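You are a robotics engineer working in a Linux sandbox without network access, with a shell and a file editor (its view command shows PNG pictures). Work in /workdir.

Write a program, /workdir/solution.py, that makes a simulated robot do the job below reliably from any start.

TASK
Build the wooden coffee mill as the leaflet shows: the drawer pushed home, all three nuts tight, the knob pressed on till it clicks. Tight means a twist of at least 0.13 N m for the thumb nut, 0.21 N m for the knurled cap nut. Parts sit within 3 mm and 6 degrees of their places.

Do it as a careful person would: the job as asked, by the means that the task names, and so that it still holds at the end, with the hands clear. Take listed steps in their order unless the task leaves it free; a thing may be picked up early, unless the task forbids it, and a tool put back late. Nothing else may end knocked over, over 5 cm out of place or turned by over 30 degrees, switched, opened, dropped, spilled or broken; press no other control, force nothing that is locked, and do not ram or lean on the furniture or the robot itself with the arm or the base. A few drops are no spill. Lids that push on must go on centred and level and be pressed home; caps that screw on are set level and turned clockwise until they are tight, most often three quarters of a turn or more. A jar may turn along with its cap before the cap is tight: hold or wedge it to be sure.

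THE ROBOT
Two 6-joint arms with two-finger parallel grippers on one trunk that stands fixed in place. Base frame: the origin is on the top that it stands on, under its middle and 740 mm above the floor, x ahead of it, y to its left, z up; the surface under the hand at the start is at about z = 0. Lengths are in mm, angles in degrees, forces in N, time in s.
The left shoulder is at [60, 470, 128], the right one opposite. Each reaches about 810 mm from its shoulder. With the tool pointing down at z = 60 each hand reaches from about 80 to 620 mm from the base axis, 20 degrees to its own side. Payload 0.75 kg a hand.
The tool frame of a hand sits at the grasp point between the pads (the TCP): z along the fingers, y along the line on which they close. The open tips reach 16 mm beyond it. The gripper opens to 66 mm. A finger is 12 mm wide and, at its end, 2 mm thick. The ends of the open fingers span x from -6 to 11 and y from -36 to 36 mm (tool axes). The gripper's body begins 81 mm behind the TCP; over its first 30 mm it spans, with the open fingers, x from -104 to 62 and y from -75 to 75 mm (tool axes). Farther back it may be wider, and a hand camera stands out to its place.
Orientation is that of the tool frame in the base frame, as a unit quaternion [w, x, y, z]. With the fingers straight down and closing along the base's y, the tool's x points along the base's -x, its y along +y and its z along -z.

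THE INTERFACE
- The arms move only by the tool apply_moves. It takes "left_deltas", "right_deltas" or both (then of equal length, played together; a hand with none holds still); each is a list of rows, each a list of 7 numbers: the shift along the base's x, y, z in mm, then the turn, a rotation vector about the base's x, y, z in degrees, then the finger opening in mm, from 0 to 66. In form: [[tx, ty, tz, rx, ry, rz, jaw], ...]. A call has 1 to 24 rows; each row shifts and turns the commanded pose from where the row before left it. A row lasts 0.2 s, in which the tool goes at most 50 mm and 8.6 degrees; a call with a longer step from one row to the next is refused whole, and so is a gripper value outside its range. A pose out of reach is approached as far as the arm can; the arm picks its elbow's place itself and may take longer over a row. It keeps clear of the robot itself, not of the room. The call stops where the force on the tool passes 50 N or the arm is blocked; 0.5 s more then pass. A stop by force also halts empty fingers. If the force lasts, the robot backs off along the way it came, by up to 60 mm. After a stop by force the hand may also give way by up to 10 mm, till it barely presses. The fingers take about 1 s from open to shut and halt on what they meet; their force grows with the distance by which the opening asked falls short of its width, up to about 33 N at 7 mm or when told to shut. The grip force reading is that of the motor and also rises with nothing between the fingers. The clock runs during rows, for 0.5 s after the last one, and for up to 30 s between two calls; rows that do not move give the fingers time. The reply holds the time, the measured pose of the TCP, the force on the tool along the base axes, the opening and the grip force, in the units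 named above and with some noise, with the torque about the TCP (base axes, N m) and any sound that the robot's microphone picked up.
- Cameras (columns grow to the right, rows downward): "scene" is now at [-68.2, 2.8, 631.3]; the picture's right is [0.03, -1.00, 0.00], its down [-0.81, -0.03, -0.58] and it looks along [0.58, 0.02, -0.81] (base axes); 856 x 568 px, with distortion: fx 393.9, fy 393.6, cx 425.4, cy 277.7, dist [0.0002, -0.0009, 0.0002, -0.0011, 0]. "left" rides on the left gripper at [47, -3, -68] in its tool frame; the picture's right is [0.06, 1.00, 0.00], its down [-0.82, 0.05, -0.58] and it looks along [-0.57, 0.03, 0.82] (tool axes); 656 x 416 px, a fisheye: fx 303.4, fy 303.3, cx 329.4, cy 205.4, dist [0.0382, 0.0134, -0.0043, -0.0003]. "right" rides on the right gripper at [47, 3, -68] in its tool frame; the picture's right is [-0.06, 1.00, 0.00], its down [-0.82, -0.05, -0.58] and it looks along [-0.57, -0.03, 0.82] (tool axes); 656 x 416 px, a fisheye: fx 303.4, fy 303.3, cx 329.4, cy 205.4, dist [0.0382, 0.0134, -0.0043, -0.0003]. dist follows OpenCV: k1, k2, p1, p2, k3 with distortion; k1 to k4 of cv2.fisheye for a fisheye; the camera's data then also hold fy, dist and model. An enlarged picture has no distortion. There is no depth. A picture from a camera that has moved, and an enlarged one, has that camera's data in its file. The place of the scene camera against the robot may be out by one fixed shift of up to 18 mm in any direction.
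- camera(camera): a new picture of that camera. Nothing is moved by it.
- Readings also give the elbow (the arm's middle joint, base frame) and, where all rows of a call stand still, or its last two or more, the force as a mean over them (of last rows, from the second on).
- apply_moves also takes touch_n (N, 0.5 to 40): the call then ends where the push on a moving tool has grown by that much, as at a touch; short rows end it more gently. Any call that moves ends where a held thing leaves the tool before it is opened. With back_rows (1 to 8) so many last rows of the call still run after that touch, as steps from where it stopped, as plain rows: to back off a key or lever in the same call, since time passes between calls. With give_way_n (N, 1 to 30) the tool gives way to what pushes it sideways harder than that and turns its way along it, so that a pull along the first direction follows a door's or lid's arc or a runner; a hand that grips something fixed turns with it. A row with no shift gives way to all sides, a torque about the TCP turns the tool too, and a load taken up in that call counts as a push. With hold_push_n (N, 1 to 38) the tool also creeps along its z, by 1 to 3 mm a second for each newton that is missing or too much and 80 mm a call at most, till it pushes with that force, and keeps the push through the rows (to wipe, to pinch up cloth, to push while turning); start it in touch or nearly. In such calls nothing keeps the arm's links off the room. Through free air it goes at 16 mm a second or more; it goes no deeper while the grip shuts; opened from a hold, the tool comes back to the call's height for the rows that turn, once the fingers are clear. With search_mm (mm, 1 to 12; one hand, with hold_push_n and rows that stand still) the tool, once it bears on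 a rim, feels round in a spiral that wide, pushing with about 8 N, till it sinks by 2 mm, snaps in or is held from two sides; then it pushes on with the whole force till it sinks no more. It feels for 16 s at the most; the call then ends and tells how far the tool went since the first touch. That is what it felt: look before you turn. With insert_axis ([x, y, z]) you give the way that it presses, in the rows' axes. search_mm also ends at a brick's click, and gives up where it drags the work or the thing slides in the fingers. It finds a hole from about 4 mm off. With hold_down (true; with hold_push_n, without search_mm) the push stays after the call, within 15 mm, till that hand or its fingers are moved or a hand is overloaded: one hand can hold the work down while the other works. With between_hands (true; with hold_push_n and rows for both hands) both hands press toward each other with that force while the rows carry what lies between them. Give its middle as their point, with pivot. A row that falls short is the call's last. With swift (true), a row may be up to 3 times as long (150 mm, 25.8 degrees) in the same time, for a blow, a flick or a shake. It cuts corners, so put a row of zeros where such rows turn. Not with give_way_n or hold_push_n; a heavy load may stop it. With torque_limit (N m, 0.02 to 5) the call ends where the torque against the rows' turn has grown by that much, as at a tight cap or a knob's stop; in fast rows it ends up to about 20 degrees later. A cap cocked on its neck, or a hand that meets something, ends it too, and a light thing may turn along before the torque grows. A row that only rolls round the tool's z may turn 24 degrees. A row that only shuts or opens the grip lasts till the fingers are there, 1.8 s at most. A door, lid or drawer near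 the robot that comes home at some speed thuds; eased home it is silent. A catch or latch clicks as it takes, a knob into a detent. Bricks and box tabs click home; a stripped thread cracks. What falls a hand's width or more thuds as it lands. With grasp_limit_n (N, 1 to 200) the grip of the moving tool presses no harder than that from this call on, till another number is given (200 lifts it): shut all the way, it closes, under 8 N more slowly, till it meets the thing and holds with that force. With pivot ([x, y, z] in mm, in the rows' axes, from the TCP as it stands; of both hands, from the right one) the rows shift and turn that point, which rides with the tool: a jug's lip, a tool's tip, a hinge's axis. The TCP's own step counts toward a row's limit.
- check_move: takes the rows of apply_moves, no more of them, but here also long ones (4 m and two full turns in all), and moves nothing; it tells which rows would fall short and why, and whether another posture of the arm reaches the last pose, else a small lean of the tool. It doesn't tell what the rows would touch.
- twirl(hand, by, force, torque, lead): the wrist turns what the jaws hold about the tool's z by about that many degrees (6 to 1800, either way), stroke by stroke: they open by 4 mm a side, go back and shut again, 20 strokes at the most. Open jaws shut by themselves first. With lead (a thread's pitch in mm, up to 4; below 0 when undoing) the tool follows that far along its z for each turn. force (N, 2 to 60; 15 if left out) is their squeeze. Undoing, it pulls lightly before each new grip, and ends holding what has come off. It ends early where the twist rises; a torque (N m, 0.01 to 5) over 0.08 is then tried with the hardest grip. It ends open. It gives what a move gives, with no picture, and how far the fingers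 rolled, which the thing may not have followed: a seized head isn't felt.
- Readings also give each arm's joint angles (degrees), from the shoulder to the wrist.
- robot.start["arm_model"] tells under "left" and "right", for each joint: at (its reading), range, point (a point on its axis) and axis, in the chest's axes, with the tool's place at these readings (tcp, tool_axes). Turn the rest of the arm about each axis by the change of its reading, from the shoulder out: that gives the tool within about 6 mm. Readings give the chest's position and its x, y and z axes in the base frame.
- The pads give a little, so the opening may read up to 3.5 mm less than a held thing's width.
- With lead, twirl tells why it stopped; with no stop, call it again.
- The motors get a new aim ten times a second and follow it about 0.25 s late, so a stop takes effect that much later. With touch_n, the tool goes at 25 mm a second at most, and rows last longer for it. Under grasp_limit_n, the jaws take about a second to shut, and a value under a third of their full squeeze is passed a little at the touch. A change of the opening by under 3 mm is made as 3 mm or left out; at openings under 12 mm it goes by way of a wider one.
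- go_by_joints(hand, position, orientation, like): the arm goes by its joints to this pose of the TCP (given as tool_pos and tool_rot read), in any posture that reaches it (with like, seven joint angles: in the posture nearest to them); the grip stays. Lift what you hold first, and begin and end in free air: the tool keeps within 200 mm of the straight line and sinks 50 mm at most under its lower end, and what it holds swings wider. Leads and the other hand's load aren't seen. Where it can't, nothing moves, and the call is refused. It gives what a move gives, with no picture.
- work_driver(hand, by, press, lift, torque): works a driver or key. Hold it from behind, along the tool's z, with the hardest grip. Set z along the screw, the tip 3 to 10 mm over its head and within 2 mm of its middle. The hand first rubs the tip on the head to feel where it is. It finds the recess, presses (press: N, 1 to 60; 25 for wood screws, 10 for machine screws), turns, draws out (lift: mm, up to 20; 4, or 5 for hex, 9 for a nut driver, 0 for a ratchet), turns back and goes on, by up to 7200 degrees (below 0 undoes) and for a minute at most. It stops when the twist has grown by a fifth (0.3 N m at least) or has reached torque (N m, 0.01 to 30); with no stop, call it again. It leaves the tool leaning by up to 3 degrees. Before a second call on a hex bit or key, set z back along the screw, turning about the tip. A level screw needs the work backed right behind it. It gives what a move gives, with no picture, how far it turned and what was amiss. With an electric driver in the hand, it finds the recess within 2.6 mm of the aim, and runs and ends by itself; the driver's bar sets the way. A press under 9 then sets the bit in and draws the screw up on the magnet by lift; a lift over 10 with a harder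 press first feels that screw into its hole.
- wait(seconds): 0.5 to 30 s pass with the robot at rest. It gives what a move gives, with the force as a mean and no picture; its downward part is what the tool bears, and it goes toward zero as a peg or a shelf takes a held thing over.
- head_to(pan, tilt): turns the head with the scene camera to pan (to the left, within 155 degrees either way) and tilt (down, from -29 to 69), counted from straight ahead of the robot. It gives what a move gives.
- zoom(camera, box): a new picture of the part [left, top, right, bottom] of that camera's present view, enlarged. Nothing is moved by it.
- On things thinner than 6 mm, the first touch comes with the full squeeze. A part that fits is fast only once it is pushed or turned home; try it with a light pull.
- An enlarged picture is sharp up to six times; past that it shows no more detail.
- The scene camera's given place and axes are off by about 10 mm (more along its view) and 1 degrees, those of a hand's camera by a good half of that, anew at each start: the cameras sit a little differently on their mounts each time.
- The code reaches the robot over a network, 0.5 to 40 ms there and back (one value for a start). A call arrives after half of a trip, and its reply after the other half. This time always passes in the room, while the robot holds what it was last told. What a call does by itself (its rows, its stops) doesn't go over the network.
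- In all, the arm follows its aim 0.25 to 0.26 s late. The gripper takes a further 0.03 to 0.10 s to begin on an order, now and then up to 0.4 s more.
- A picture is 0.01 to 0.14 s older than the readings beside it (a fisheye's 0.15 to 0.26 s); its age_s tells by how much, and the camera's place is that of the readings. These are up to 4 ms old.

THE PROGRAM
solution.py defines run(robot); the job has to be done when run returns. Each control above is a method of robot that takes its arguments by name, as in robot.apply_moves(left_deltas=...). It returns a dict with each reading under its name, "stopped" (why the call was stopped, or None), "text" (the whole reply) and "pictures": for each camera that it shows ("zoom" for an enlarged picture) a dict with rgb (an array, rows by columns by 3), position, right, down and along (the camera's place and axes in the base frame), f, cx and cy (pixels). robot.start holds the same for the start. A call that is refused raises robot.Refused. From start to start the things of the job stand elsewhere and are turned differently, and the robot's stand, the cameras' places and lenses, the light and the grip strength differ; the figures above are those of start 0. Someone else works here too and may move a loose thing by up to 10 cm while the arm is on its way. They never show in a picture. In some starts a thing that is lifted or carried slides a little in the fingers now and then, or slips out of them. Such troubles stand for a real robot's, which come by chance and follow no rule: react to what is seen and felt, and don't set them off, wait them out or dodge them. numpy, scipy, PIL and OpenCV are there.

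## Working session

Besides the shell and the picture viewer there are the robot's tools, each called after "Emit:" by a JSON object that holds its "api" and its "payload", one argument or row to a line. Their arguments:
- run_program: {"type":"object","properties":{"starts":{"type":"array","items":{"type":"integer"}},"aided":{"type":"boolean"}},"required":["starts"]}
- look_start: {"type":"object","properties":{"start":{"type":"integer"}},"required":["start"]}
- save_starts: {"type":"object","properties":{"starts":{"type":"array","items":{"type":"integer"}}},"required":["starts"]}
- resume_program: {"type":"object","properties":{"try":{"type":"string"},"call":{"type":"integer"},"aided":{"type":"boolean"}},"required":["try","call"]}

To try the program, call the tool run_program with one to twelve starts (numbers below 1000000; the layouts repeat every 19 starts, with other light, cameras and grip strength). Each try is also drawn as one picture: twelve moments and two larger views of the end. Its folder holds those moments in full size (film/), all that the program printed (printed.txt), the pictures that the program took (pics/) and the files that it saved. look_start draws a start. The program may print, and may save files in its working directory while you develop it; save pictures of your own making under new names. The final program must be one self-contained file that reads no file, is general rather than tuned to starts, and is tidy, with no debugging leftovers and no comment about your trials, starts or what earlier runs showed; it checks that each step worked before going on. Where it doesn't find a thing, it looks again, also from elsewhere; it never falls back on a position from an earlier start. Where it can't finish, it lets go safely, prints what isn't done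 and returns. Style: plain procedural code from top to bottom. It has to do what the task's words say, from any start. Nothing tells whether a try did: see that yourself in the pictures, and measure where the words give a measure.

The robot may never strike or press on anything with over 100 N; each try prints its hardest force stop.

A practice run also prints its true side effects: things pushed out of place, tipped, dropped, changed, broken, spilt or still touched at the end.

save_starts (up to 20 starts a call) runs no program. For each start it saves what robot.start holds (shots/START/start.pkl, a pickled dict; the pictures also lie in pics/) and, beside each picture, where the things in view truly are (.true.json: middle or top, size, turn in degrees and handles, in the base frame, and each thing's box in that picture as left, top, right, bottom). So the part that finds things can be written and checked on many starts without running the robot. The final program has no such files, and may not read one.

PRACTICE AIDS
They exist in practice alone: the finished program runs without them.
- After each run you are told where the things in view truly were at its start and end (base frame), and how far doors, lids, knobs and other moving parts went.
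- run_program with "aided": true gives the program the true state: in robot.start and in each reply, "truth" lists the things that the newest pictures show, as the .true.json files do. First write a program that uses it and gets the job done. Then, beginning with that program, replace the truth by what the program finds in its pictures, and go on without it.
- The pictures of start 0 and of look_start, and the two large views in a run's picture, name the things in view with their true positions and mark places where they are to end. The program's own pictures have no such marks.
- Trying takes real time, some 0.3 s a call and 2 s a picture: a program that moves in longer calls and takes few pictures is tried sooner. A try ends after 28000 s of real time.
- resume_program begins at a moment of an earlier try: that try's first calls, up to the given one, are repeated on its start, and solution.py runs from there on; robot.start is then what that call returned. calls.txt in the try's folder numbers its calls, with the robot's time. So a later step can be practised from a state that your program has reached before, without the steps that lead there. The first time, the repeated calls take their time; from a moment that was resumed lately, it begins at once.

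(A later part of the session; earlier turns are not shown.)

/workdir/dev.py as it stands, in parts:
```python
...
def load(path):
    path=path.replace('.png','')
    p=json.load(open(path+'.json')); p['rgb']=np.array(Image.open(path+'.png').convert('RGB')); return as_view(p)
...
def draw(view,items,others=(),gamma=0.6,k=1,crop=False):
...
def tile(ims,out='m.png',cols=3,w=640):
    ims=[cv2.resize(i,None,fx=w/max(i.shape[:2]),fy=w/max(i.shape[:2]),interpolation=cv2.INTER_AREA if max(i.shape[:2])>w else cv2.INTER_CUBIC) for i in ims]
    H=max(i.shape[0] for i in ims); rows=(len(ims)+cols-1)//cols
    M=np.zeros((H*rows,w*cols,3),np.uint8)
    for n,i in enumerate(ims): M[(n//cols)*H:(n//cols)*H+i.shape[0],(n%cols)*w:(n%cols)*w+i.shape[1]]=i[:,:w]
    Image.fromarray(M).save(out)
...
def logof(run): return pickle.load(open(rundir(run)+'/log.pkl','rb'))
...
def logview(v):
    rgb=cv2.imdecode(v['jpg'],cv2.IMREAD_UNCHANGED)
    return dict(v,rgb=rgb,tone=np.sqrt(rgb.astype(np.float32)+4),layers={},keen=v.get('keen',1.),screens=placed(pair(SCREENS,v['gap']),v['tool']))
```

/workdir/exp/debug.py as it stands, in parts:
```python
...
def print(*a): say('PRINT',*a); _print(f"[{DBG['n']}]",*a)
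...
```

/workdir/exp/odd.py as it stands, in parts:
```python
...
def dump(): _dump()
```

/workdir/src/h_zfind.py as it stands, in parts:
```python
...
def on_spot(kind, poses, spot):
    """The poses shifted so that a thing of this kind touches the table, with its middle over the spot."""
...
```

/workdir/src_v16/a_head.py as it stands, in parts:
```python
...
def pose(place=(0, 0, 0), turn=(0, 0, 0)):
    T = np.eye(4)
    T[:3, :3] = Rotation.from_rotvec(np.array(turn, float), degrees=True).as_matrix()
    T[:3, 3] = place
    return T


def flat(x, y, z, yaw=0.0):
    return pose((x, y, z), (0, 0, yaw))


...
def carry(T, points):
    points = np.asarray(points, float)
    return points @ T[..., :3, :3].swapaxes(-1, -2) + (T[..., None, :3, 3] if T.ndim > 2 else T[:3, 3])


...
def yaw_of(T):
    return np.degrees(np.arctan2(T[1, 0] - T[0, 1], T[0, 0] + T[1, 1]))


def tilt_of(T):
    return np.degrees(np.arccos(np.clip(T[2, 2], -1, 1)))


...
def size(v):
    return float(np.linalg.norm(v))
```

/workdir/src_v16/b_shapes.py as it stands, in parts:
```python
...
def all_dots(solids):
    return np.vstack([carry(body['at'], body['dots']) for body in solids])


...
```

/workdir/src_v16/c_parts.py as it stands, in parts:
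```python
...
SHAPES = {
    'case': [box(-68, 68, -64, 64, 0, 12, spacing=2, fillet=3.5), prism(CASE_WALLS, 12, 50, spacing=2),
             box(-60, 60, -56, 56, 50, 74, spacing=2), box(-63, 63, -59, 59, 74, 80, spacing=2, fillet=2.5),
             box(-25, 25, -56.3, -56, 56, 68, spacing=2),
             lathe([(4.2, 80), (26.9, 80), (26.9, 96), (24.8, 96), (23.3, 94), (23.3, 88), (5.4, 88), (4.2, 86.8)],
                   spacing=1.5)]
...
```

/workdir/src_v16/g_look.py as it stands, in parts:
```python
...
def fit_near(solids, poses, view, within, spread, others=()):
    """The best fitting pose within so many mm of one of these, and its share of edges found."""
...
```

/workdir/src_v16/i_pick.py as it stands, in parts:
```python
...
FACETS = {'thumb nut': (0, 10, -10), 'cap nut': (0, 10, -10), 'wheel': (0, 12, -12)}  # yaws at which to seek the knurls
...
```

View /workdir/runs/045_start1/film.png

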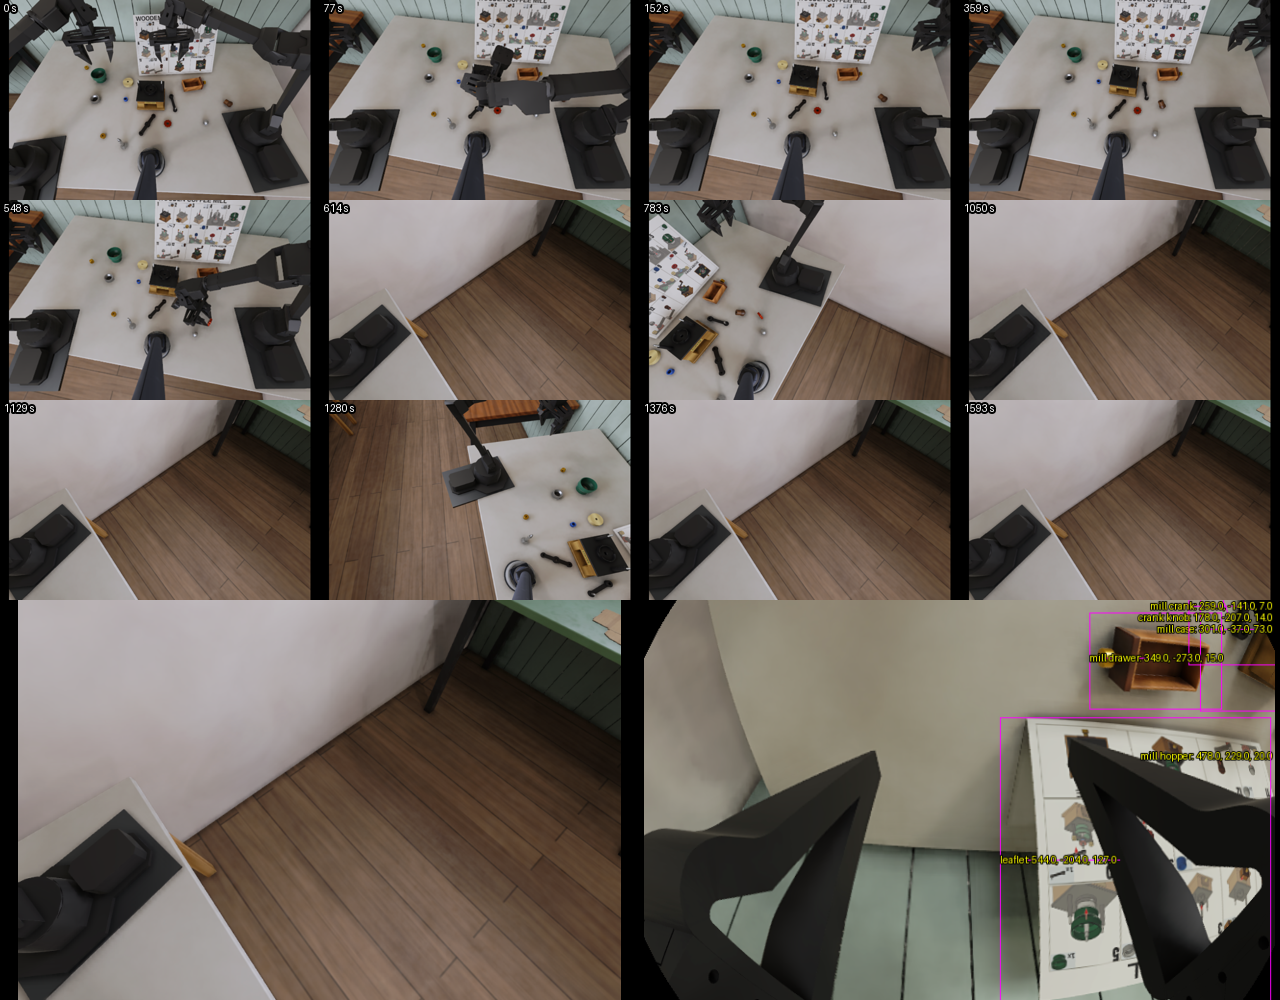

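```bash
cd /workdir && cat dev.py lv.py; cat src/d_fit.py | sed -n '/^def shifts_that_fit/,$p'; sed -n '/^def fit_near/,/^def look_poses/p' src/g_look.py | head -40; grep -n "ON_TABLE =" src/*.py
```

```text
import json,pickle,glob,sys,time
from PIL import Image
for f in sorted(glob.glob('/workdir/src/*.py')): exec(compile(open(f).read(),f,'exec'))
np.set_printoptions(precision=2,suppress=True,linewidth=200)
def load(path):
    path=path.replace('.png','')
    p=json.load(open(path+'.json')); p['rgb']=np.array(Image.open(path+'.png').convert('RGB')); return as_view(p)
def rp(run,n):
    return load(glob.glob(f'/workdir/runs/{run:03d}_*/pics/{n:03d}_*.png')[0])
def draw(view,items,others=(),gamma=0.6,k=1,crop=False):
    im=(255*(view['rgb']/255.)**gamma).astype(np.uint8)
    im=cv2.resize(im,None,fx=k,fy=k,interpolation=cv2.INTER_CUBIC); allp=[]
    for j,(solids,T) in enumerate(items):
        oth=list(others)+[s for i,(ss,TT) in enumerate(items) if i!=j for s in placed(ss,TT)]
        P,Tn=visible_edges(solids,T,view,oth)
        for u in (project(view,carry(T,P))+.5)*k-.5:
            cv2.circle(im,(int(u[0]*16),int(u[1]*16)),14,[(255,0,255),(0,255,255),(255,0,0),(0,255,0)][j%4],-1,cv2.LINE_AA,4); allp.append(u)
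    if crop and allp:
        a=np.maximum(np.min(allp,0)-25,0).astype(int);b=(np.max(allp,0)+25).astype(int); im=im[a[1]:b[1],a[0]:b[0]]
    return im
def tile(ims,out='m.png',cols=3,w=640):
    ims=[cv2.resize(i,None,fx=w/max(i.shape[:2]),fy=w/max(i.shape[:2]),interpolation=cv2.INTER_AREA if max(i.shape[:2])>w else cv2.INTER_CUBIC) for i in ims]
    H=max(i.shape[0] for i in ims); rows=(len(ims)+cols-1)//cols
    M=np.zeros((H*rows,w*cols,3),np.uint8)
    for n,i in enumerate(ims): M[(n//cols)*H:(n//cols)*H+i.shape[0],(n%cols)*w:(n%cols)*w+i.shape[1]]=i[:,:w]
    Image.fromarray(M).save(out)
def shift_search(solids,T,view,mm,blur_mm=0.6,others=(),top=4):
    P,Tn=visible_edges(solids,T,view,others)
    sc=pixels_per_mm(view,carry(T,P.mean(0))); st=max(1,len(P)//250); px,nm=edge_pixels(view,T,P[::st],Tn[::st])
    g=np.arange(-mm,mm+.01,blur_mm*1.5)*sc
    G=np.stack(np.meshgrid(g,g),-1)
    s=agreement(view,px[None,None]+G[:,:,None],nm,blur_mm*sc).mean(-1)
    pk=np.argwhere(s==ndimage.maximum_filter(s,5)); pk=pk[np.argsort(-s[tuple(pk.T)])][:top]
    c=carry(T,P.mean(0)); out=[]
    for i,j in pk:
        a=view['at']; d=carry(inv(a),c); d2=d+np.r_[G[i,j]/view['f']*d[2],0]
        w=np.cross(unit(d),unit(d2)); out.append(a@pose(turn=np.degrees(w))@inv(a)@T)
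    return out
def locate(solids,T,view,mm=25,blur=0.8,spread=(20,20,20,4,4,4)):
    r=[(*refine(solids,c,[view],spread,reaches=(5,3,2,1.2,.7,.4)),0) for c in shift_search(solids,T,view,mm,blur)]
    return max(r,key=lambda x:x[1])
def fitshape(make,par,free,obs,reaches=(2,1.2,.8,.5,.4,.3),sig=3.):
    """obs: list of [views,T]; joint fit of shape and poses"""
    par=dict(par); p0=dict(par); n=len(free)
    for reach in reaches:
      for it in range(2):
        base=make(par); pert=[make(dict(par,**{k:par[k]+1e-3})) for k in free]
        H=np.zeros((n+6*len(obs),)*2); g=np.zeros(len(H)); data=[]
        for o,(views,T) in enumerate(obs):
          for v in views:
            eye=carry(inv(T),v['at'][:3,3]); Cn,P,Tn,sh=edge_points(base,eye)
            k=sh&in_frame(v,project(v,carry(T,P)))&~hidden(base,Cn,eye)
            px,nm=edge_pixels(v,T,P[k],Tn[k]); sc=pixels_per_mm(v,carry(T,P[k].mean(0)))
            m,w=nearest_edges(v,px,nm,reach*sc); J=np.zeros((k.sum(),len(H)))
            for i,s in enumerate(pert):
                Q=edge_points(s,eye)[1]
                if len(Q)==len(P): J[:,i]=np.clip(((project(v,carry(T,Q[k]))-px)*nm).sum(1)/1e-3,-2*sc,2*sc)
            for i,s in enumerate(np.eye(6)): J[:,n+6*o+i]=((project(v,carry(nudge(T,.01*s),P[k]))-px)*nm).sum(1)/.01
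            data.append((J,m,w,np.full(len(m),max(reach*sc,3)/3)))
        J,m,w,wd=[np.concatenate(x) for x in zip(*data)]
        pr=np.r_[np.full(n,1/sig**2),np.tile([.01,.01,.01,.05,.05,.05],len(obs))]; x=np.zeros(len(H))
        for _ in range(4):
            t=w/(1+((m-J@x)/wd)**2)**2/(2*wd)**2; H=(J.T*t)@J+np.diag(pr)
            x=np.linalg.solve(H,(J.T*t)@m+pr*np.r_[[p0[k]-par[k] for k in free],np.zeros(6*len(obs))])
        for i,k in enumerate(free): par[k]+=x[i]
        for o in range(len(obs)): obs[o][1]=nudge(obs[o][1],x[n+6*o:n+6*o+6])
    sd=np.sqrt(np.diag(np.linalg.inv(H)))
    print(' '.join(f'{k}={par[k]:.2f}({sd[i]:.2f})' for i,k in enumerate(free)))
    return par
def rundir(run):
    r,_,s=str(run).partition('_'); return glob.glob(f'/workdir/runs/{int(r):03d}_start{s or "*"}')[0]
def logof(run): return pickle.load(open(rundir(run)+'/log.pkl','rb'))
def zooms(run): return sorted(glob.glob(f'/workdir/runs/{run:03d}_*/pics/*_zoom.png'),key=lambda s:int(s.split('/')[-1].split('_')[0]))
def logview(v):
    rgb=cv2.imdecode(v['jpg'],cv2.IMREAD_UNCHANGED)
    return dict(v,rgb=rgb,tone=np.sqrt(rgb.astype(np.float32)+4),layers={},keen=v.get('keen',1.),screens=placed(pair(SCREENS,v['gap']),v['tool']))
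# lv.py run n1 n2 ... : draws logged views with their fits
exec(open('dev.py').read())
run=sys.argv[1]; ns=[int(a) for a in sys.argv[2:] if a.isdigit()]; raw='raw' in sys.argv
L=logof(run); ims=[]
for v in L['views']:
    if v['n'] in ns:
        V=logview(v); items=[] if raw else [(SHAPES.get(k,SHAPES['case']),T) for k,T,s,T0 in v['fits']]
        im=draw(V,items,k=max(1,900/V['rgb'].shape[1])); cv2.putText(im,str(v['n']),(5,25),0,.8,(255,255,0),2); ims.append(im)
c=1 if len(ims)==1 else 2 if len(ims)<=6 else 3
tile(ims,cols=c,w=1000 if c==1 else 800 if c==2 else 600)
def fit_near(solids, poses, view, within, spread, others=()):
    """The best fitting pose within so many mm of one of these, and its share of edges found."""
    level = spread[0] > 3 * spread[2]
    starts = [start for T in poses for start in shifts_that_fit(solids, T, view, within, others, level)]
    starts.sort(key=lambda start: -start[0])
    starts = [(start, wide * blur) for score, start, blur in starts[:4] if score > 0.7 * starts[0][0] for wide in (3, 1.3)]
    fits = []
    for start, reach in starts + [(poses[0], 1.2)]:
        fine = max(0.3, 2.5 / pixels_per_mm(view, start[:3, 3]))
        fits.append(refine(solids, start, [view], spread, others, np.geomspace(max(reach, fine), fine, 5)))
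    return surest(fits)


def fit_among(solids, poses, view, blur, spread, others=()):
    """The best fitting pose near one of these, which lie about twice the blur apart, and its share of edges found."""
    scale, scores = pixels_per_mm(view, poses[0][:3, 3]), []
    for T in poses:
        points, tangents = visible_edges(solids, T, view, others)
        scores.append(agreement(view, *edge_pixels(view, T, points, tangents), blur * scale).sum() / (len(points) + 60)
                      if len(points) else 0)
    fine = max(0.3, 2.5 / scale)
    reaches = np.geomspace(max(2 * blur, fine), fine, 5)
    return surest(refine(solids, poses[i], [view], spread, others, reaches) for i in np.argsort(scores)[-4:])


def calibrate_mount(hand, picture):
    """Finds where the hand's camera truly sits, from how it sees the open fingers."""
    state['lens'][hand] = whole = as_view(picture)
    whole['at'] = inv(arm_pose(hand, angles_now(hand))) @ whole['at']
    edges = [straight_edge(*((ends + Y * reading(hand, 'finger_gap') / 2) * [1, side, 1]), X, -X, 0, 0.7)
             for ends in FINGER_EDGES for side in (-1, 1)]
    fingers = [dict(plain(box(0, 1, 0, 1, 900, 901)), edges=np.vstack(edges))]
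    points, tangents = (a[::4] for a in visible_edges(fingers, np.eye(4), whole))
    shifts = np.stack(np.meshgrid(*[np.arange(-18, 18.1, 1.5)] * 3), -1).reshape(-1, 1, 3)
    score = agreement(whole, *edge_pixels(whole, np.eye(4), points + shifts, tangents), 2.8).mean(1)
    spread = (20, 20, 20, 1, 1, 1)
    fits = [refine(fingers, pose(shifts[i, 0]), [whole], spread, (), (3, 2, 1.3, 0.8, 0.6)) for i in np.argsort(-score)[:4]]
    T = surest(fits)[0]
    close = dict(as_view(ask('zoom', camera=hand, box=[165, 86, 495, 416])['pictures']['zoom']), at=whole['at'])
    T = refine(fingers, T, [whole, close], spread, (), (0.8, 0.5, 0.4))[0]
src/g_look.py:4:ON_TABLE = (30, 30, 3, 0.6, 0.6, 20)  # how far a thing's six freedoms may lie from what is believed of it
```

```bash
cd /workdir && python3 lg.py 45_13 176 240 'FIT_AT|PRINT' | cut -c1-120 | head -14; echo; python3 lg.py 45_0 118 190 'FIT_AT|PRINT' | cut -c1-120| head -12; echo; python3 lg.py 45_4 179 360 'FIT_AT|PRINT' | cut -c1-120| head -50; grep -n "'cap nut'\|'wheel'\|'thumb nut'\|'knob'\|'collar'" -A2 src/c_parts.py | cut -c1-170
```

```text
[176] PRINT RIGHTED knob [(0, [470.0, -289.0, 13.0])]
[199] FIT_AT scene cap nut [395 -365] 0.14 [408 -374 -.2] 0
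[200] FIT_AT scene cap nut [432 -285] 0.06 [454 -284 .7] 0
[201] FIT_AT scene cap nut [398 -300] 0.02 [384 -304 16] 121
[202] FIT_AT scene cap nut [122 -200] 0.02 [139 -208 19.3] 180
[203] FIT_AT scene cap nut [328 -35] 0.02 [345 -39 18.2] 147
[207] FIT_AT right cap nut [408 -374] 0.07 [414 -374 15.8] 121
[210] FIT_AT right cap nut [412 -378] 0.06 [408 -373 -.4] 0
[211] FIT_AT right cap nut [388 -310] 0.02 [368 -306 16.1] 121
[212] FIT_AT right cap nut [475 -318] 0.02 [479 -310 -.1] 0
[213] FIT_AT right cap nut [605 -308] 0.03 [599 -294 15.9] 120
[214] FIT_AT right cap nut [440 -278] 0.01 [448 -276 19.3] 180
[217] FIT_AT right cap nut [408 -373] 0.09 [414 -374 18] 121
[220] FIT_AT right cap nut [408 -373] 0.13 [408 -365 13.3] 90

[118] FIT_AT right cap nut [194 -103] 0.17 [201 -101 10.6] 90
[118] PRINT UPSET cap nut 90 seen 90 [(90, [194.0, -102.0, 11.0])]
[144] FIT_AT scene cap nut [188 -110] 0.13 [191 -104 18.7] 147
[145] FIT_AT scene cap nut [628 610] 0.13 [613 622 12] 90
[146] FIT_AT scene cap nut [435 -362] 0.03 [454 -371 12.1] 90
[147] FIT_AT scene cap nut [230 28] 0.02 [247 23 12.1] 90
[148] FIT_AT scene cap nut [698 600] 0.11 [725 608 -.1] 0
[151] FIT_AT left cap nut [617 617] 0.04 [613 617 11.7] 90
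[156] FIT_AT right cap nut [195 -105] 0.11 [194 -110 19.1] 147
[159] FIT_AT right cap nut [195 -105] 0.09 [198 -108 -1.7] 0
[162] FIT_AT right cap nut [208 -108] 0.10 [194 -106 -.7] 0
[163] FIT_AT right cap nut [458 220] 0.04 [473 229 18.4] 147

[179] PRINT again the knob is not where it was
[203] FIT_AT scene cap nut [310 -235] 0.15 [313 -237 -0] 0
[204] FIT_AT scene cap nut [550 198] 0.04 [550 213 18.2] 147
[205] FIT_AT scene cap nut [340 -152] 0.03 [320 -132 18.3] 147
[206] FIT_AT scene cap nut [298 285] 0.02 [281 282 19.3] 180
[207] FIT_AT scene cap nut [430 -205] 0.02 [427 -217 12.1] 90
[211] FIT_AT right cap nut [313 -237] 0.09 [314 -240 -0] 0
[214] FIT_AT right cap nut [313 -237] 0.15 [315 -233 17.7] 147
[217] FIT_AT right cap nut [322 -245] 0.06 [319 -238 -.6] 0
[218] FIT_AT right cap nut [578 250] 0.05 [592 239 10.1] 147
[219] FIT_AT right cap nut [542 212] 0.05 [534 219 9.3] 0
[220] FIT_AT right cap nut [660 355] 0.02 [647 348 2.2] 121
[221] FIT_AT right cap nut [395 -170] 0.02 [378 -160 16.1] 121
[224] FIT_AT right cap nut [319 -238] 0.08 [314 -239 -1.1] 0
[227] FIT_AT right cap nut [319 -238] 0.14 [314 -233 17.6] 147
[231] FIT_AT left cap nut [589 240] 0.03 [594 230 19.7] 147
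[234] FIT_AT right cap nut [302 -240] 0.16 [316 -243 12] 90
[235] FIT_AT right cap nut [618 -220] 0.06 [623 -210 32] 147
[236] FIT_AT right cap nut [430 -652] 0.09 [436 -658 20] 90
[237] FIT_AT right cap nut [580 -192] 0.04 [581 -179 26] 121
[238] FIT_AT right cap nut [220 -138] 0.02 [219 -138 19.4] 180
[242] FIT_AT right cap nut [310 -240] 0.09 [314 -239 -1.4] 0
[245] FIT_AT right cap nut [310 -240] 0.13 [314 -233 17.9] 147
[248] FIT_AT right cap nut [441 -653] 0.02 [449 -680 12] 90
[252] FIT_AT scene cap nut [505 188] 0.02 [498 198 -0] 0
[253] FIT_AT scene cap nut [300 302] 0.07 [290 311 12] 90
[254] FIT_AT scene cap nut [382 -118] 0.03 [384 -136 0] 0
[255] FIT_AT scene cap nut [158 65] 0.07 [138 69 15.7] 121
[256] FIT_AT scene cap nut [455 212] 0.02 [450 208 0] 0
[259] FIT_AT scene cap nut [320 -232] 0.15 [315 -236 12.7] 90
[260] FIT_AT scene cap nut [358 -122] 0.05 [366 -142 0] 0
[261] FIT_AT scene cap nut [192 -102] 0.07 [211 -101 .1] 0
[262] FIT_AT scene cap nut [375 -250] 0.04 [396 -259 0] 0
[263] FIT_AT scene cap nut [425 -200] 0.03 [419 -234 12.1] 90
[266] FIT_AT right cap nut [309 -232] 0.16 [323 -242 10] 90
[266] PRINT UPSET cap nut 90 seen 90 [(89, [312.0, -236.0, 3.0])]
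[291] FIT_AT scene cap nut [310 -232] 0.16 [319 -237 18.6] 147
[292] FIT_AT scene cap nut [550 200] 0.03 [559 217 -0] 0
[293] FIT_AT scene cap nut [340 -152] 0.03 [320 -132 18.3] 147
[294] FIT_AT scene cap nut [298 285] 0.02 [293 291 0] 0
[295] FIT_AT scene cap nut [452 272] 0.02 [471 279 19.3] 180
[299] FIT_AT right cap nut [315 -238] 0.12 [318 -237 17.9] 147
[302] FIT_AT right cap nut [315 -238] 0.17 [318 -237 17.3] 147
[302] PRINT UPSET cap nut 147 seen 147 [(149, [312.0, -236.0, 2.0])]
[323] PRINT again the cap nut is not where it was
[334] FIT_AT scene cap nut [308 -235] 0.12 [308 -236 16.3] 121
[335] FIT_AT scene cap nut [340 -155] 0.02 [346 -160 12.1] 90
[336] FIT_AT scene cap nut [550 195] 0.03 [555 200 12.1] 90
[337] FIT_AT scene cap nut [305 302] 0.03 [286 287 -0] 0
[338] FIT_AT scene cap nut [458 278] 0.02 [477 282 -0] 0
38:    'thumb nut': [prism(polygon([11.5, 11.18, 10.83, 11.18], 12), 0, 13.1, bevel=0.5, spacing=0.7),
39-                  plain(lathe([(3.23, 0), (5, 0), (5, 13.1), (3.23, 13.1)], spacing=0.5), 4)],
40:    'collar': [lathe([(6.4, 1), (7.4, 0), (9.9, 0), (10.4, 0.5), (10.4, 12.5), (9.9, 13), (7.4, 13), (6.4, 12)],
41-                     spacing=0.7)],
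42:    'wheel': [prism(COGS, 0, 9, holes=[COGS * 0.36], bevel=0.5, spacing=0.7)],
43-    'crank': [lathe([(6, 0, 1), (10.95, 0, 1), (10.95, 13.2, 1), (6, 13.2, 1)]),
44-              plain(prism(polygon([7.5], 6, 30), 0, 13.2, holes=[polygon([4.85], 6, 30)], spacing=0.7), 5.2),
--
48:    'cap nut': [prism(polygon([12.1, 11.78, 11.4, 11.78], 12), 0, 11, bevel=0.5, spacing=0.7),
49-                lathe([(0, 11), (11.15, 11), (9.15, 15.9, SMOOTH), (3.9, 19.3, SMOOTH), (0, 19.4)], spacing=0.7)],
50:    'knob': [lathe([(3.8, 17), (3.8, 1), (4.8, 0), (11.8, 0), (12.4, 0.6), (12.4, 18), (14.8, 25.2, 3), (14.8, 32.1),
51-                    (8.9, 38.2), (0, 38.2), (0, 17)])],
52-    'block': [lathe([(4.4, 0), (27.8, 0, 0.5), (27.8, 16, 0.5), (4.4, 16)], spacing=1.5)],
```

```bash
cd /workdir && cat > t.py <<'P'
exec(open('dev.py').read())
ims=[]
for run,ns in [('45_13',(207,217,220)),('45_0',(118,156,159)),('45_4',(211,214,299,302)),('45_1',(323,326))]:
    L=logof(run)
    for v in L['views']:
        if v['n'] in ns:
            V=logview(v); im=draw(V,[]); h,w=im.shape[:2]; im=im[h//5:-h//5,w//5:-w//5].copy(); cv2.putText(im,run+' '+str(v['n']),(5,25),0,.8,(255,255,0),2); ims.append(im)
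            print(run,v['n'],V['rgb'].shape,[(round(tilt_of(T)),round(s,2)) for k,T,s,T0 in v['fits']])
    del L
tile(ims,cols=4,w=380)
P
python3 t.py; sed -n '/^def surest/,/^def fit_near/p' src/g_look.py;  cat src/d_fit.py | sed -n '/^def visible_edges/,$p'
```

```text
45_13 207 (656, 656, 3) [(0, np.float64(0.07)), (90, np.float64(0.08)), (180, np.float64(0.07)), (121, np.float64(0.11)), (147, np.float64(0.08))]
45_13 217 (656, 656, 3) [(0, np.float64(0.07)), (90, np.float64(0.08)), (180, np.float64(0.06)), (121, np.float64(0.13)), (147, np.float64(0.08))]
45_13 220 (656, 656, 3) [(0, np.float64(0.06)), (90, np.float64(0.19)), (180, np.float64(0.1)), (121, np.float64(0.14)), (147, np.float64(0.19))]
45_0 118 (656, 656, 3) [(0, np.float64(0.09)), (90, np.float64(0.24)), (180, np.float64(0.06)), (121, np.float64(0.09)), (147, np.float64(0.11))]
45_0 156 (656, 656, 3) [(0, np.float64(0.09)), (90, np.float64(0.08)), (180, np.float64(0.09)), (121, np.float64(0.12)), (147, np.float64(0.15))]
45_0 159 (656, 656, 3) [(0, np.float64(0.09)), (90, np.float64(0.13)), (180, np.float64(0.07)), (121, np.float64(0.13)), (147, np.float64(0.09))]
45_4 211 (656, 656, 3) [(0, np.float64(0.09)), (90, np.float64(0.07)), (180, np.float64(0.05)), (121, np.float64(0.12)), (147, np.float64(0.07))]
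45_4 214 (656, 656, 3) [(0, np.float64(0.07)), (90, np.float64(0.18)), (180, np.float64(0.11)), (121, np.float64(0.1)), (147, np.float64(0.21))]
45_4 299 (656, 656, 3) [(0, np.float64(0.07)), (90, np.float64(0.1)), (180, np.float64(0.07)), (121, np.float64(0.09)), (147, np.float64(0.17))]
45_4 302 (656, 656, 3) [(0, np.float64(0.1)), (90, np.float64(0.1)), (180, np.float64(0.07)), (121, np.float64(0.13)), (147, np.float64(0.24))]
45_1 323 (656, 656, 3) [(0, np.float64(0.06)), (90, np.float64(0.08))]
45_1 326 (656, 656, 3) [(0, np.float64(0.04)), (90, np.float64(0.09))]
def surest(fits):
    return max(fits, key=lambda fit: fit[1])


def fit_near(solids, poses, view, within, spread, others=()):
def visible_edges(solids, T, view, others=()):
    """Edge points and tangents, in the solids' own frame, that this view shows when they stand at T."""
    eye = view['at'][:3, 3]
    corners, points, tangents, shows = edge_points(solids, carry(inv(T), eye))
    keep = np.flatnonzero(shows & in_frame(view, project(view, carry(T, points))))
    keep = keep[~hidden(placed(solids, T) + list(others) + view['screens'], carry(T, corners[keep]), eye)]
    return points[keep], tangents[keep]


def edge_pixels(view, T, points, tangents):
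    pixels = project(view, carry(T, points))
    along = unit(project(view, carry(T, points + 0.1 * tangents)) - pixels)
    return pixels, np.stack([-along[..., 1], along[..., 0]], -1)


def across(values, normals):
    """From edge_layer's values: the squared strength across the normals less that along the edge."""
    nx, ny = normals[..., 0], normals[..., 1]
    return values[..., 1] * (nx * nx - ny * ny) + values[..., 2] * 2 * nx * ny


def agreement(view, pixels, normals, blur):
    """Near 1 where the picture has an edge of the expected direction, about 0 in clutter or on a blank."""
    layer, grain = edge_layer(view, blur)
    values = sample(layer, pixels)
    return across(values, normals) / (values[..., 0] + 4 * grain ** 2) * in_frame(view, pixels, 0)


def nearest_edges(view, pixels, normals, reach):
    """How far along each normal the likeliest edge lies, and how much it counts."""
    layer, grain = edge_layer(view, reach / 6)
    steps = np.linspace(-1, 1, 25) * max(reach, 3.0)
    values = sample(layer, pixels[:, None] + steps[:, None] * normals[:, None])
    strength = np.sqrt(np.maximum(across(values, normals[:, None]), 0))
    before, middle, after = strength[:, :-2], strength[:, 1:-1], strength[:, 2:]
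    clear = middle ** 2 / (values[:, 1:-1, 0] + grain ** 2)
    merit = ((middle >= before) & (middle > after)) * clear * middle ** 0.3 * np.exp(-2 * (steps[1:-1] / steps[-1]) ** 2)
    pick = np.arange(len(pixels)), merit.argmax(1)
    between = (after[pick] - before[pick]) / (2 * (2 * middle[pick] - before[pick] - after[pick]) + 1e-9)
    weight = (merit[pick] > 0) * clear[pick] ** 2 * middle[pick] / (middle[pick] + 3 * grain)
    return steps[1:-1][pick[1]] + np.clip(between, -1, 1) * (steps[1] - steps[0]), weight


def refine(solids, T, views, spread, others=(), reaches=(2.5, 1.6, 1.0, 0.6, 0.4)):
    """Moves T until the solids' edges lie on the pictures' edges.

    spread says how far each of the six freedoms may lie from T; reaches are the search widths in mm.
    Returns the pose and the share of edge points that found an edge; it is low if those all run one way.
    """
    guess, stiff = T, np.diag(1 / np.array(spread, float) ** 2)
    for reach in reaches:
        edges = [visible_edges(solids, T, view, others) for view in views]
        for _ in range(3):
            found = []
            for view, (points, tangents) in zip(views, edges):
                if len(points):
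                    scale = pixels_per_mm(view, carry(T, points.mean(0)))
                    pixels, normals = edge_pixels(view, T, points, tangents)
                    miss, weight = nearest_edges(view, pixels, normals, reach * scale)
                    moved = [project(view, carry(nudge(T, 0.01 * step), points)) - pixels for step in np.eye(6)]
                    found.append(((np.array(moved) * normals).sum(2).T / 0.01, miss, weight,
                                  np.full(len(miss), max(reach * scale, 3.0) / 3), normals))
            if not found:
                return T, 0.0
            rows, misses, weights, widths, normals = map(np.concatenate, zip(*found))
            step = np.zeros(6)
            for _ in range(4):
                trust = weights / (1 + ((misses - rows @ step) / widths) ** 2) ** 2
                weighted = rows.T * trust / (2 * widths) ** 2
                step = np.linalg.solve(weighted @ rows + stiff, weighted @ misses + stiff @ gap(T, guess))
            T = nudge(T, step)
    share = np.sqrt(abs(np.linalg.det(normals.T * trust @ normals)) / max(np.linalg.det(normals.T @ normals), 100))
    return T, share / views[0]['keen']
```

View /workdir/m.png

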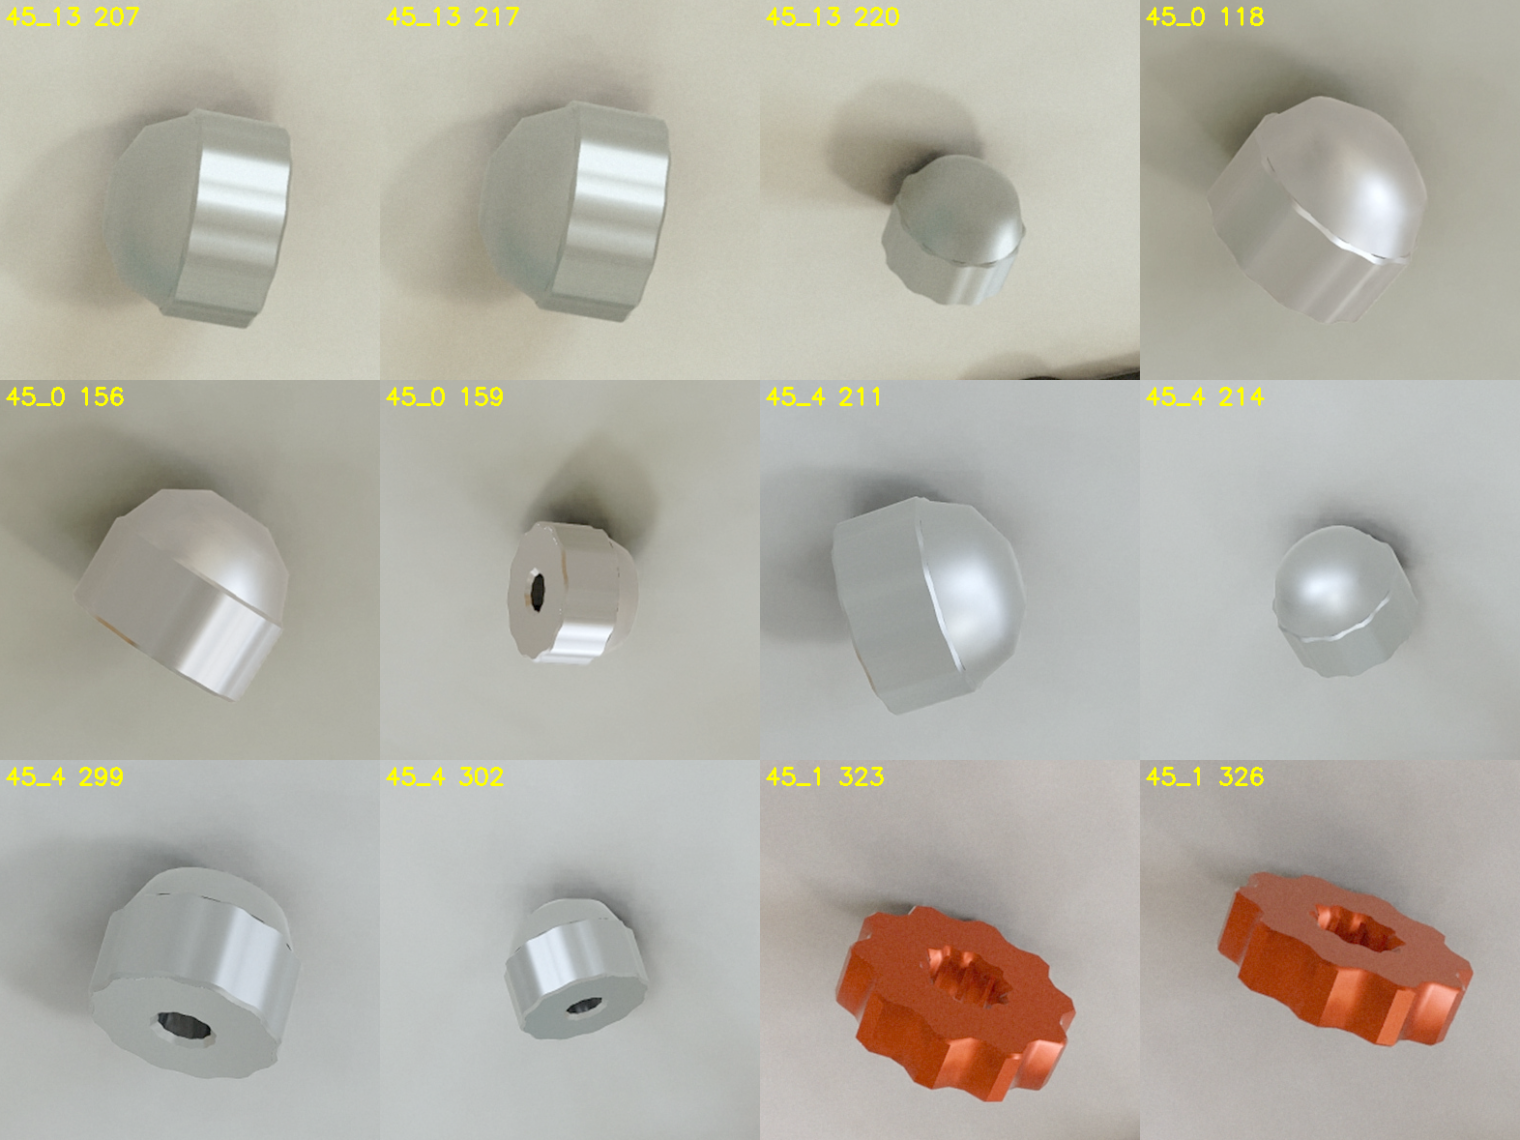

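```bash
cd /workdir && sed -n '/^def shifts_that_fit/,/^def surest/p' src/g_look.py; sed -n '/^def prism/,/^def box/p;/^def lathe/,/^def p/p;/^def plain/,/^def /p' src/b_shapes.py | head -90; grep -n "COGS =" src/*.py; cat > mk.py <<'P'
exec(open('dev.py').read())
D=[]
for run,kind,tilt,c,a,b in [('45_13','cap nut',90,(410,-374),199,330),('45_0','cap nut',90,(194,-102),104,124),('45_0','cap nut',121,(195,-105),144,260),
   ('45_4','cap nut',90,(312,-236),203,270),('45_4','cap nut',149,(312,-236),291,306),('45_4','cap nut',None,(309,-236),334,450),('45_4','knob',135,(223,-105),92,179),('45_1','knob',135,(178,-207),150,229),
   ('45_1','thumb nut',90,(452,360),250,294),('45_1','wheel',90,(90,-222),319,400),('45_2','cap nut',90,(419,-254),105,120),('45_2','cap nut',178,(422,-255),138,148),('45_4','ring',92,(295,392),1635,1721),('45_4','thumb nut',90,(429,346),1880,1893),('45_1','cap nut',90,(43,-163),85,110)]:
    L=logof(run); k=0; eyes=[]
    for v in L['views']:
        if a<=v['n']<=b and v['fits'] and v['fits'][0][0]==kind and size(carry(v['fits'][0][1],all_dots(SHAPES[kind]).mean(0))[:2]-c)<22 and all(size(e-v['at'][:3,3])>25 for e in eyes):
            D.append(dict(v,run=run,kind=kind,tilt=tilt,spot=np.r_[c,0.])); eyes.append(v['at'][:3,3])
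            print(len(D)-1,run,v['n'],v['hand'],kind,tilt,round(size(v['at'][:3,3]-D[-1]['spot'])),' '.join(f'{tilt_of(T):.0f}:{s:.2f}' for k,T,s,T0 in v['fits']))
    for d in D: d.setdefault('keen',L['state']['keen'].get(d['hand'],1.) if 'keen' in L['state'] else 1.)
    del L
pickle.dump(D,open('odd.pkl','wb'))
P
python3 mk.py; grep -n keen src/*.py
```

```text
def shifts_that_fit(solids, T, view, within, others, level):
    """The poses, shifted across the view by up to so many mm, at which the edges agree best with the picture.

    They keep their height if they are to stay level, or else their distance from the camera.
    """
    points, tangents = visible_edges(solids, T, view, others)
    if len(points) < 20:
        return []
    centre = carry(T, points.mean(0))
    scale = pixels_per_mm(view, centre)
    blur = max(within / 25, size(points.std(0)) / 35, 0.3, 1 / scale)
    pixels, normals = edge_pixels(view, T, *(a[::len(points) // 200 + 1] for a in (points, tangents)))
    steps = np.arange(-within, within + 0.01, 1.5 * blur) * scale
    grid = np.stack(np.meshgrid(steps, steps), -1)
    score = agreement(view, pixels + grid[:, :, None], normals, blur * scale).mean(-1)
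    peaks = np.argwhere(score == ndimage.maximum_filter(score, 5))
    peaks = peaks[np.argsort(-score[tuple(peaks.T)])][:3]
    rays = rays_through(view, project(view, centre) + grid[tuple(peaks.T)])
    sight = centre - view['at'][:3, 3]
    rays *= sight[2] / rays[:, 2:] if level and rays[:, 2].max() < -0.4 else size(sight)
    return [(score[tuple(peak)], pose(ray - sight) @ T, blur) for peak, ray in zip(peaks, rays)]


def spun(T, yaws):
    return [T @ flat(0, 0, 0, yaw) for yaw in yaws]


def surest(fits):
def lathe(corners, at=np.eye(4), spacing=1.0):
    """A turned solid from its corners (radius, height and, if any, fillet), counter-clockwise."""
    corners = np.array([(*corner, 0)[:3] for corner in corners], float)
    profile, normals, edges = corners[:, :2], side_normals(corners[:, :2]), []
    for i, (r, z, fillet) in enumerate(corners):
        if r > 0:
            n = max(10, int(2 * np.pi * r / spacing + 0.63))
            out = heading(np.arange(n) * 360 / n)
            faces = [out * nr + Z * nz for nr, nz in (normals[i - 1], normals[i])]
            edges.append(np.hstack([out * r + Z * z, np.cross(Z, out), *faces, np.full((n, 1), fillet)]))
    radius = profile[:, 0].max()
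    return solid(edges, at, spacing, profile=profile, bevel=0.0,
                 section=section(np.where(profile[:, :1] > 0, profile, profile - [1, 0])),
                 low=np.array([-radius, -radius, profile[:, 1].min()]),
                 high=np.array([radius, radius, profile[:, 1].max()]))


def prism(outline, z0, z1, at=np.eye(4), holes=(), fillet=0.0, bevel=0.0, spacing=1.0):
def prism(outline, z0, z1, at=np.eye(4), holes=(), fillet=0.0, bevel=0.0, spacing=1.0):
    """An upright solid on a counter-clockwise outline; a bevel cuts its upper and lower edges."""
    outline, holes, edges = np.array(outline, float), [np.array(hole, float)[::-1] for hole in holes], []
    for shape in [outline] + holes:
        normals = np.pad(side_normals(shape), ((0, 0), (0, 1)))
        before = np.roll(normals, 1, 0)
        bend = (normals * before).sum(1, keepdims=True)
        full = np.pad(shape, ((0, 0), (0, 1)))
        cut = full - bevel * (normals + before) / (1 + bend)
        for i, normal in enumerate(normals):
            j = (i + 1) % len(shape)
            for z, up in ((z0, -Z), (z1, Z)):
                slope = unit(normal + up) if bevel else normal
                edges.append(straight_edge(cut[i] + z * Z, cut[j] + z * Z, slope, up, fillet, spacing))
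                if bevel:
                    level = z * Z - bevel * up
                    edges.append(straight_edge(full[i] + level, full[j] + level, normal, slope, 0, spacing))
            edges.append(straight_edge(full[i] + (z0 + bevel) * Z, full[i] + (z1 - bevel) * Z, before[i], normal,
                                       fillet if bend[i] < 0.3 else SMOOTH, spacing))
    return solid(edges, at, spacing, section=section(outline, holes), bevel=bevel,
                 low=np.r_[outline.min(0), z0], high=np.r_[outline.max(0), z1])


def rectangle(x0, x1, y0, y1):
    return [(x0, y0), (x1, y0), (x1, y1), (x0, y1)]


def box(x0, x1, y0, y1, z0, z1, **options):
src/c_parts.py:14:COGS = polygon([18, 18, 15.9, 15.9], 10, -4.5)
0 45_13 199 scene cap nut 90 879 0:0.14 90:0.14 180:0.14 121:0.15 147:0.15
1 45_13 207 right cap nut 90 205 0:0.07 90:0.08 180:0.07 121:0.11 147:0.08
2 45_13 210 right cap nut 90 260 0:0.06 90:0.08 180:0.05 121:0.08 147:0.05
3 45_13 220 right cap nut 90 325 0:0.06 90:0.19 180:0.10 121:0.14 147:0.19
4 45_13 223 right cap nut 90 374 0:0.11 90:0.20 180:0.10 121:0.18 147:0.12
5 45_13 247 scene cap nut 90 892 0:0.17 90:0.13 180:0.14 121:0.18 147:0.17
6 45_13 284 right cap nut 90 353 0:0.10 90:0.11 180:0.07 121:0.08 147:0.06
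7 45_13 299 right cap nut 90 551 0:0.07 90:0.28 180:0.09 121:0.12 147:0.14
8 45_13 323 left cap nut 90 646 0:0.11 90:0.19 180:0.12 121:0.27 147:0.17
9 45_0 110 scene cap nut 90 692 0:0.12 90:0.14 180:0.15 121:0.14 147:0.19
10 45_0 118 right cap nut 90 211 0:0.09 90:0.24 180:0.06 121:0.09 147:0.11
11 45_0 120 right cap nut 90 162 90:0.25
12 45_0 122 right cap nut 90 132 90:0.26
13 45_0 144 scene cap nut 121 693 0:0.12 90:0.14 180:0.14 121:0.15 147:0.18
14 45_0 156 right cap nut 121 210 0:0.09 90:0.08 180:0.09 121:0.12 147:0.15
15 45_0 159 right cap nut 121 329 0:0.09 90:0.13 180:0.07 121:0.13 147:0.09
16 45_0 162 right cap nut 121 259 0:0.10 90:0.08 180:0.08 121:0.09 147:0.13
17 45_0 175 right cap nut 121 379 0:0.05 90:0.14 180:0.06 121:0.11 147:0.10
18 45_0 193 scene cap nut 121 720 0:0.10 90:0.12 180:0.10 121:0.18 147:0.08
19 45_0 214 scene cap nut 121 708 0:0.15 90:0.13 180:0.17 121:0.16 147:0.22
20 45_0 253 right cap nut 121 354 0:0.08 90:0.12 180:0.12 121:0.15 147:0.13
21 45_4 203 scene cap nut 90 768 0:0.15 90:0.19 180:0.15 121:0.11 147:0.14
22 45_4 211 right cap nut 90 206 0:0.09 90:0.07 180:0.05 121:0.12 147:0.07
23 45_4 214 right cap nut 90 324 0:0.07 90:0.18 180:0.11 121:0.10 147:0.21
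24 45_4 217 right cap nut 90 261 0:0.06 90:0.08 180:0.07 121:0.09 147:0.08
25 45_4 234 right cap nut 90 372 0:0.12 90:0.23 180:0.11 121:0.18 147:0.15
26 45_4 259 scene cap nut 90 781 0:0.13 90:0.22 180:0.12 121:0.12 147:0.12
27 45_4 268 right cap nut 90 161 90:0.22
28 45_4 270 right cap nut 90 132 90:0.20
29 45_4 291 scene cap nut 149 768 0:0.10 90:0.16 180:0.11 121:0.17 147:0.23
30 45_4 299 right cap nut 149 209 0:0.07 90:0.10 180:0.07 121:0.09 147:0.17
31 45_4 302 right cap nut 149 328 0:0.10 90:0.10 180:0.07 121:0.13 147:0.24
32 45_4 304 right cap nut 149 159 148:0.31
33 45_4 306 right cap nut 149 131 149:0.30
34 45_4 334 scene cap nut None 766 0:0.09 90:0.10 180:0.12 121:0.18 147:0.11
35 45_4 341 right cap nut None 209 0:0.04 90:0.09 180:0.07 121:0.10 147:0.05
36 45_4 344 right cap nut None 260 0:0.08 90:0.13 180:0.06 121:0.12 147:0.07
37 45_4 358 right cap nut None 369 0:0.07 90:0.13 180:0.08 121:0.15 147:0.11
38 45_4 380 scene cap nut None 780 0:0.12 90:0.11 180:0.09 121:0.17 147:0.17
39 45_4 427 right cap nut None 384 0:0.08 90:0.09 180:0.07 121:0.14 147:0.11
40 45_4 437 right cap nut None 377 0:0.14 90:0.13 180:0.12 121:0.18 147:0.15
41 45_4 95 scene knob 135 695 83:0.30
42 45_4 98 right knob 135 165 83:0.12
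43 45_4 106 right knob 135 228 83:0.07
44 45_4 125 right knob 135 165 83:0.09
45 45_4 152 right knob 135 165 83:0.13
46 45_4 179 right knob 135 166 83:0.10
47 45_1 153 scene knob 135 718 83:0.38
48 45_1 156 right knob 135 167 83:0.09
49 45_1 161 right knob 135 231 83:0.05
50 45_1 180 right knob 135 163 83:0.09
51 45_1 204 right knob 135 165 83:0.09
52 45_1 229 right knob 135 166 83:0.13
53 45_1 254 scene thumb nut 90 916 0:0.37
54 45_1 257 left thumb nut 90 201 0:0.05
55 45_1 319 scene wheel 90 693 0:0.07 90:0.21
56 45_1 323 right wheel 90 218 0:0.06 90:0.08
57 45_1 326 right wheel 90 261 0:0.04 90:0.09
58 45_1 332 right wheel 90 384 0:0.04 90:0.08
59 45_1 341 scene wheel 90 695 0:0.07 90:0.40
60 45_1 361 left wheel 90 528 0:0.08 90:0.11
61 45_1 369 right wheel 90 207 0:0.05 90:0.09
62 45_2 112 right cap nut 90 213 0:0.05 90:0.16 180:0.08 121:0.06 147:0.15
63 45_2 115 right cap nut 90 269 0:0.07 90:0.26 180:0.07 121:0.13 147:0.09
64 45_2 117 right cap nut 90 162 90:0.21
65 45_2 119 right cap nut 90 133 90:0.22
66 45_2 138 scene cap nut 178 836 0:0.16 90:0.10 180:0.23 121:0.14 147:0.16
67 45_2 146 right cap nut 178 211 0:0.22 90:0.09 180:0.31 121:0.11 147:0.12
68 45_2 148 right cap nut 178 207 0:0.22
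69 45_4 1885 scene thumb nut 90 877 0:0.15 90:0.30
70 45_4 1889 left thumb nut 90 208 0:0.06 90:0.33
71 45_4 1893 left thumb nut 90 232 89:0.42
72 45_1 86 scene cap nut 90 666 0:0.10 90:0.14 180:0.11 121:0.10 147:0.16
73 45_1 94 right cap nut 90 212 0:0.07 90:0.19 180:0.05 121:0.04 147:0.07
74 45_1 97 right cap nut 90 331 0:0.08 90:0.23 180:0.07 121:0.13 147:0.12
75 45_1 99 right cap nut 90 164 90:0.15
76 45_1 104 right cap nut 90 232 90:0.23
77 45_1 106 right cap nut 90 158 90:0.22
78 45_1 108 right cap nut 90 131 90:0.22
src/d_fit.py:7:    'keen' is how well the camera shows edges, against a good one.
src/d_fit.py:13:                centre=np.array([picture['cx'], picture['cy']]), layers={}, screens=[], keen=1.0,
src/d_fit.py:143:    return T, share / views[0]['keen']
src/e_arm.py:25:    state.update(shoulder={}, offsets={}, command={}, slack={}, jaw={}, lens={}, mount={}, keen={})
src/e_arm.py:32:        state['jaw'][hand], state['keen'][hand] = 66.0, 0.9
src/g_look.py:16:    return dict(as_view(picture), at=whole['at'], screens=whole['screens'], keen=whole['keen'])
src/g_look.py:21:    known = dict(camera=hand, at=tool_now(hand) @ state['mount'][hand], keen=state['keen'][hand],
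src/g_look.py:167:    """Looks at the case from several sides: that shows its front, how the readings are off, and how keen the cameras are."""
src/g_look.py:182:        state['keen'][hand] = min(1.0, state['keen'][hand] * np.median(shares) / USUAL)
src/g_look.py:183:        say('KEEN', hand, state['keen'][hand], 'front', front)
```

```bash
cd /workdir && cat > t.py <<'P'
exec(open('dev.py').read())
D=pickle.load(open('odd.pkl','rb')); ims=[]
for i in (1,2,14,16,22,24,35,56):
    d=D[i]; V=logview(d); k=d['kind']; t=time.time(); R=[]
    tilt=d['tilt'] or 121
    for yaw in range(0,360,10):
        P=on_spot(k,[flat(0,0,0,yaw)@pose(turn=-tilt*Y)@flat(0,0,0,s) for s in FACETS[k]],d['spot'])
        R.append(fit_near(SHAPES[k],P,V,12,(30,30,3,4,4,20))+(yaw,))
    R.sort(key=lambda r:-r[1]); print(i,k,tilt,[(r[2],round(yaw_of(r[0])),round(tilt_of(r[0])),round(float(r[1]),2)) for r in R[:4]],round(time.time()-t))
    ims.append(draw(V,[(SHAPES[k],R[0][0])],crop=True,k=1.5))
tile(ims,cols=4,w=400)
P
python3 t.py
```

```text
1 cap nut 90 [(90, 100, 90, 0.28), (80, 100, 90, 0.28), (270, -100, 91, 0.26), (250, -101, 91, 0.26)] 11
2 cap nut 90 [(100, 91, 92, 0.23), (270, -90, 87, 0.23), (80, 93, 93, 0.22), (90, 102, 89, 0.19)] 11
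14 cap nut 121 [(20, 29, 115, 0.3), (50, 28, 115, 0.3), (40, 28, 115, 0.3), (30, 28, 115, 0.29)] 10
16 cap nut 121 [(30, 24, 114, 0.35), (40, 26, 114, 0.33), (20, 29, 115, 0.28), (10, 31, 117, 0.21)] 11
22 cap nut 90 [(330, -45, 90, 0.32), (320, -21, 90, 0.32), (160, 141, 91, 0.3), (140, 141, 91, 0.3)] 11
24 cap nut 90 [(330, -20, 90, 0.33), (320, -31, 88, 0.27), (150, 140, 91, 0.27), (340, -30, 88, 0.26)] 11
35 cap nut 121 [(300, -43, 113, 0.34), (320, -43, 113, 0.34), (310, -43, 113, 0.34), (290, -43, 113, 0.34)] 11
56 wheel 90 [(50, 46, 90, 0.38), (70, 82, 90, 0.38), (60, 46, 90, 0.38), (250, -142, 90, 0.37)] 12
```

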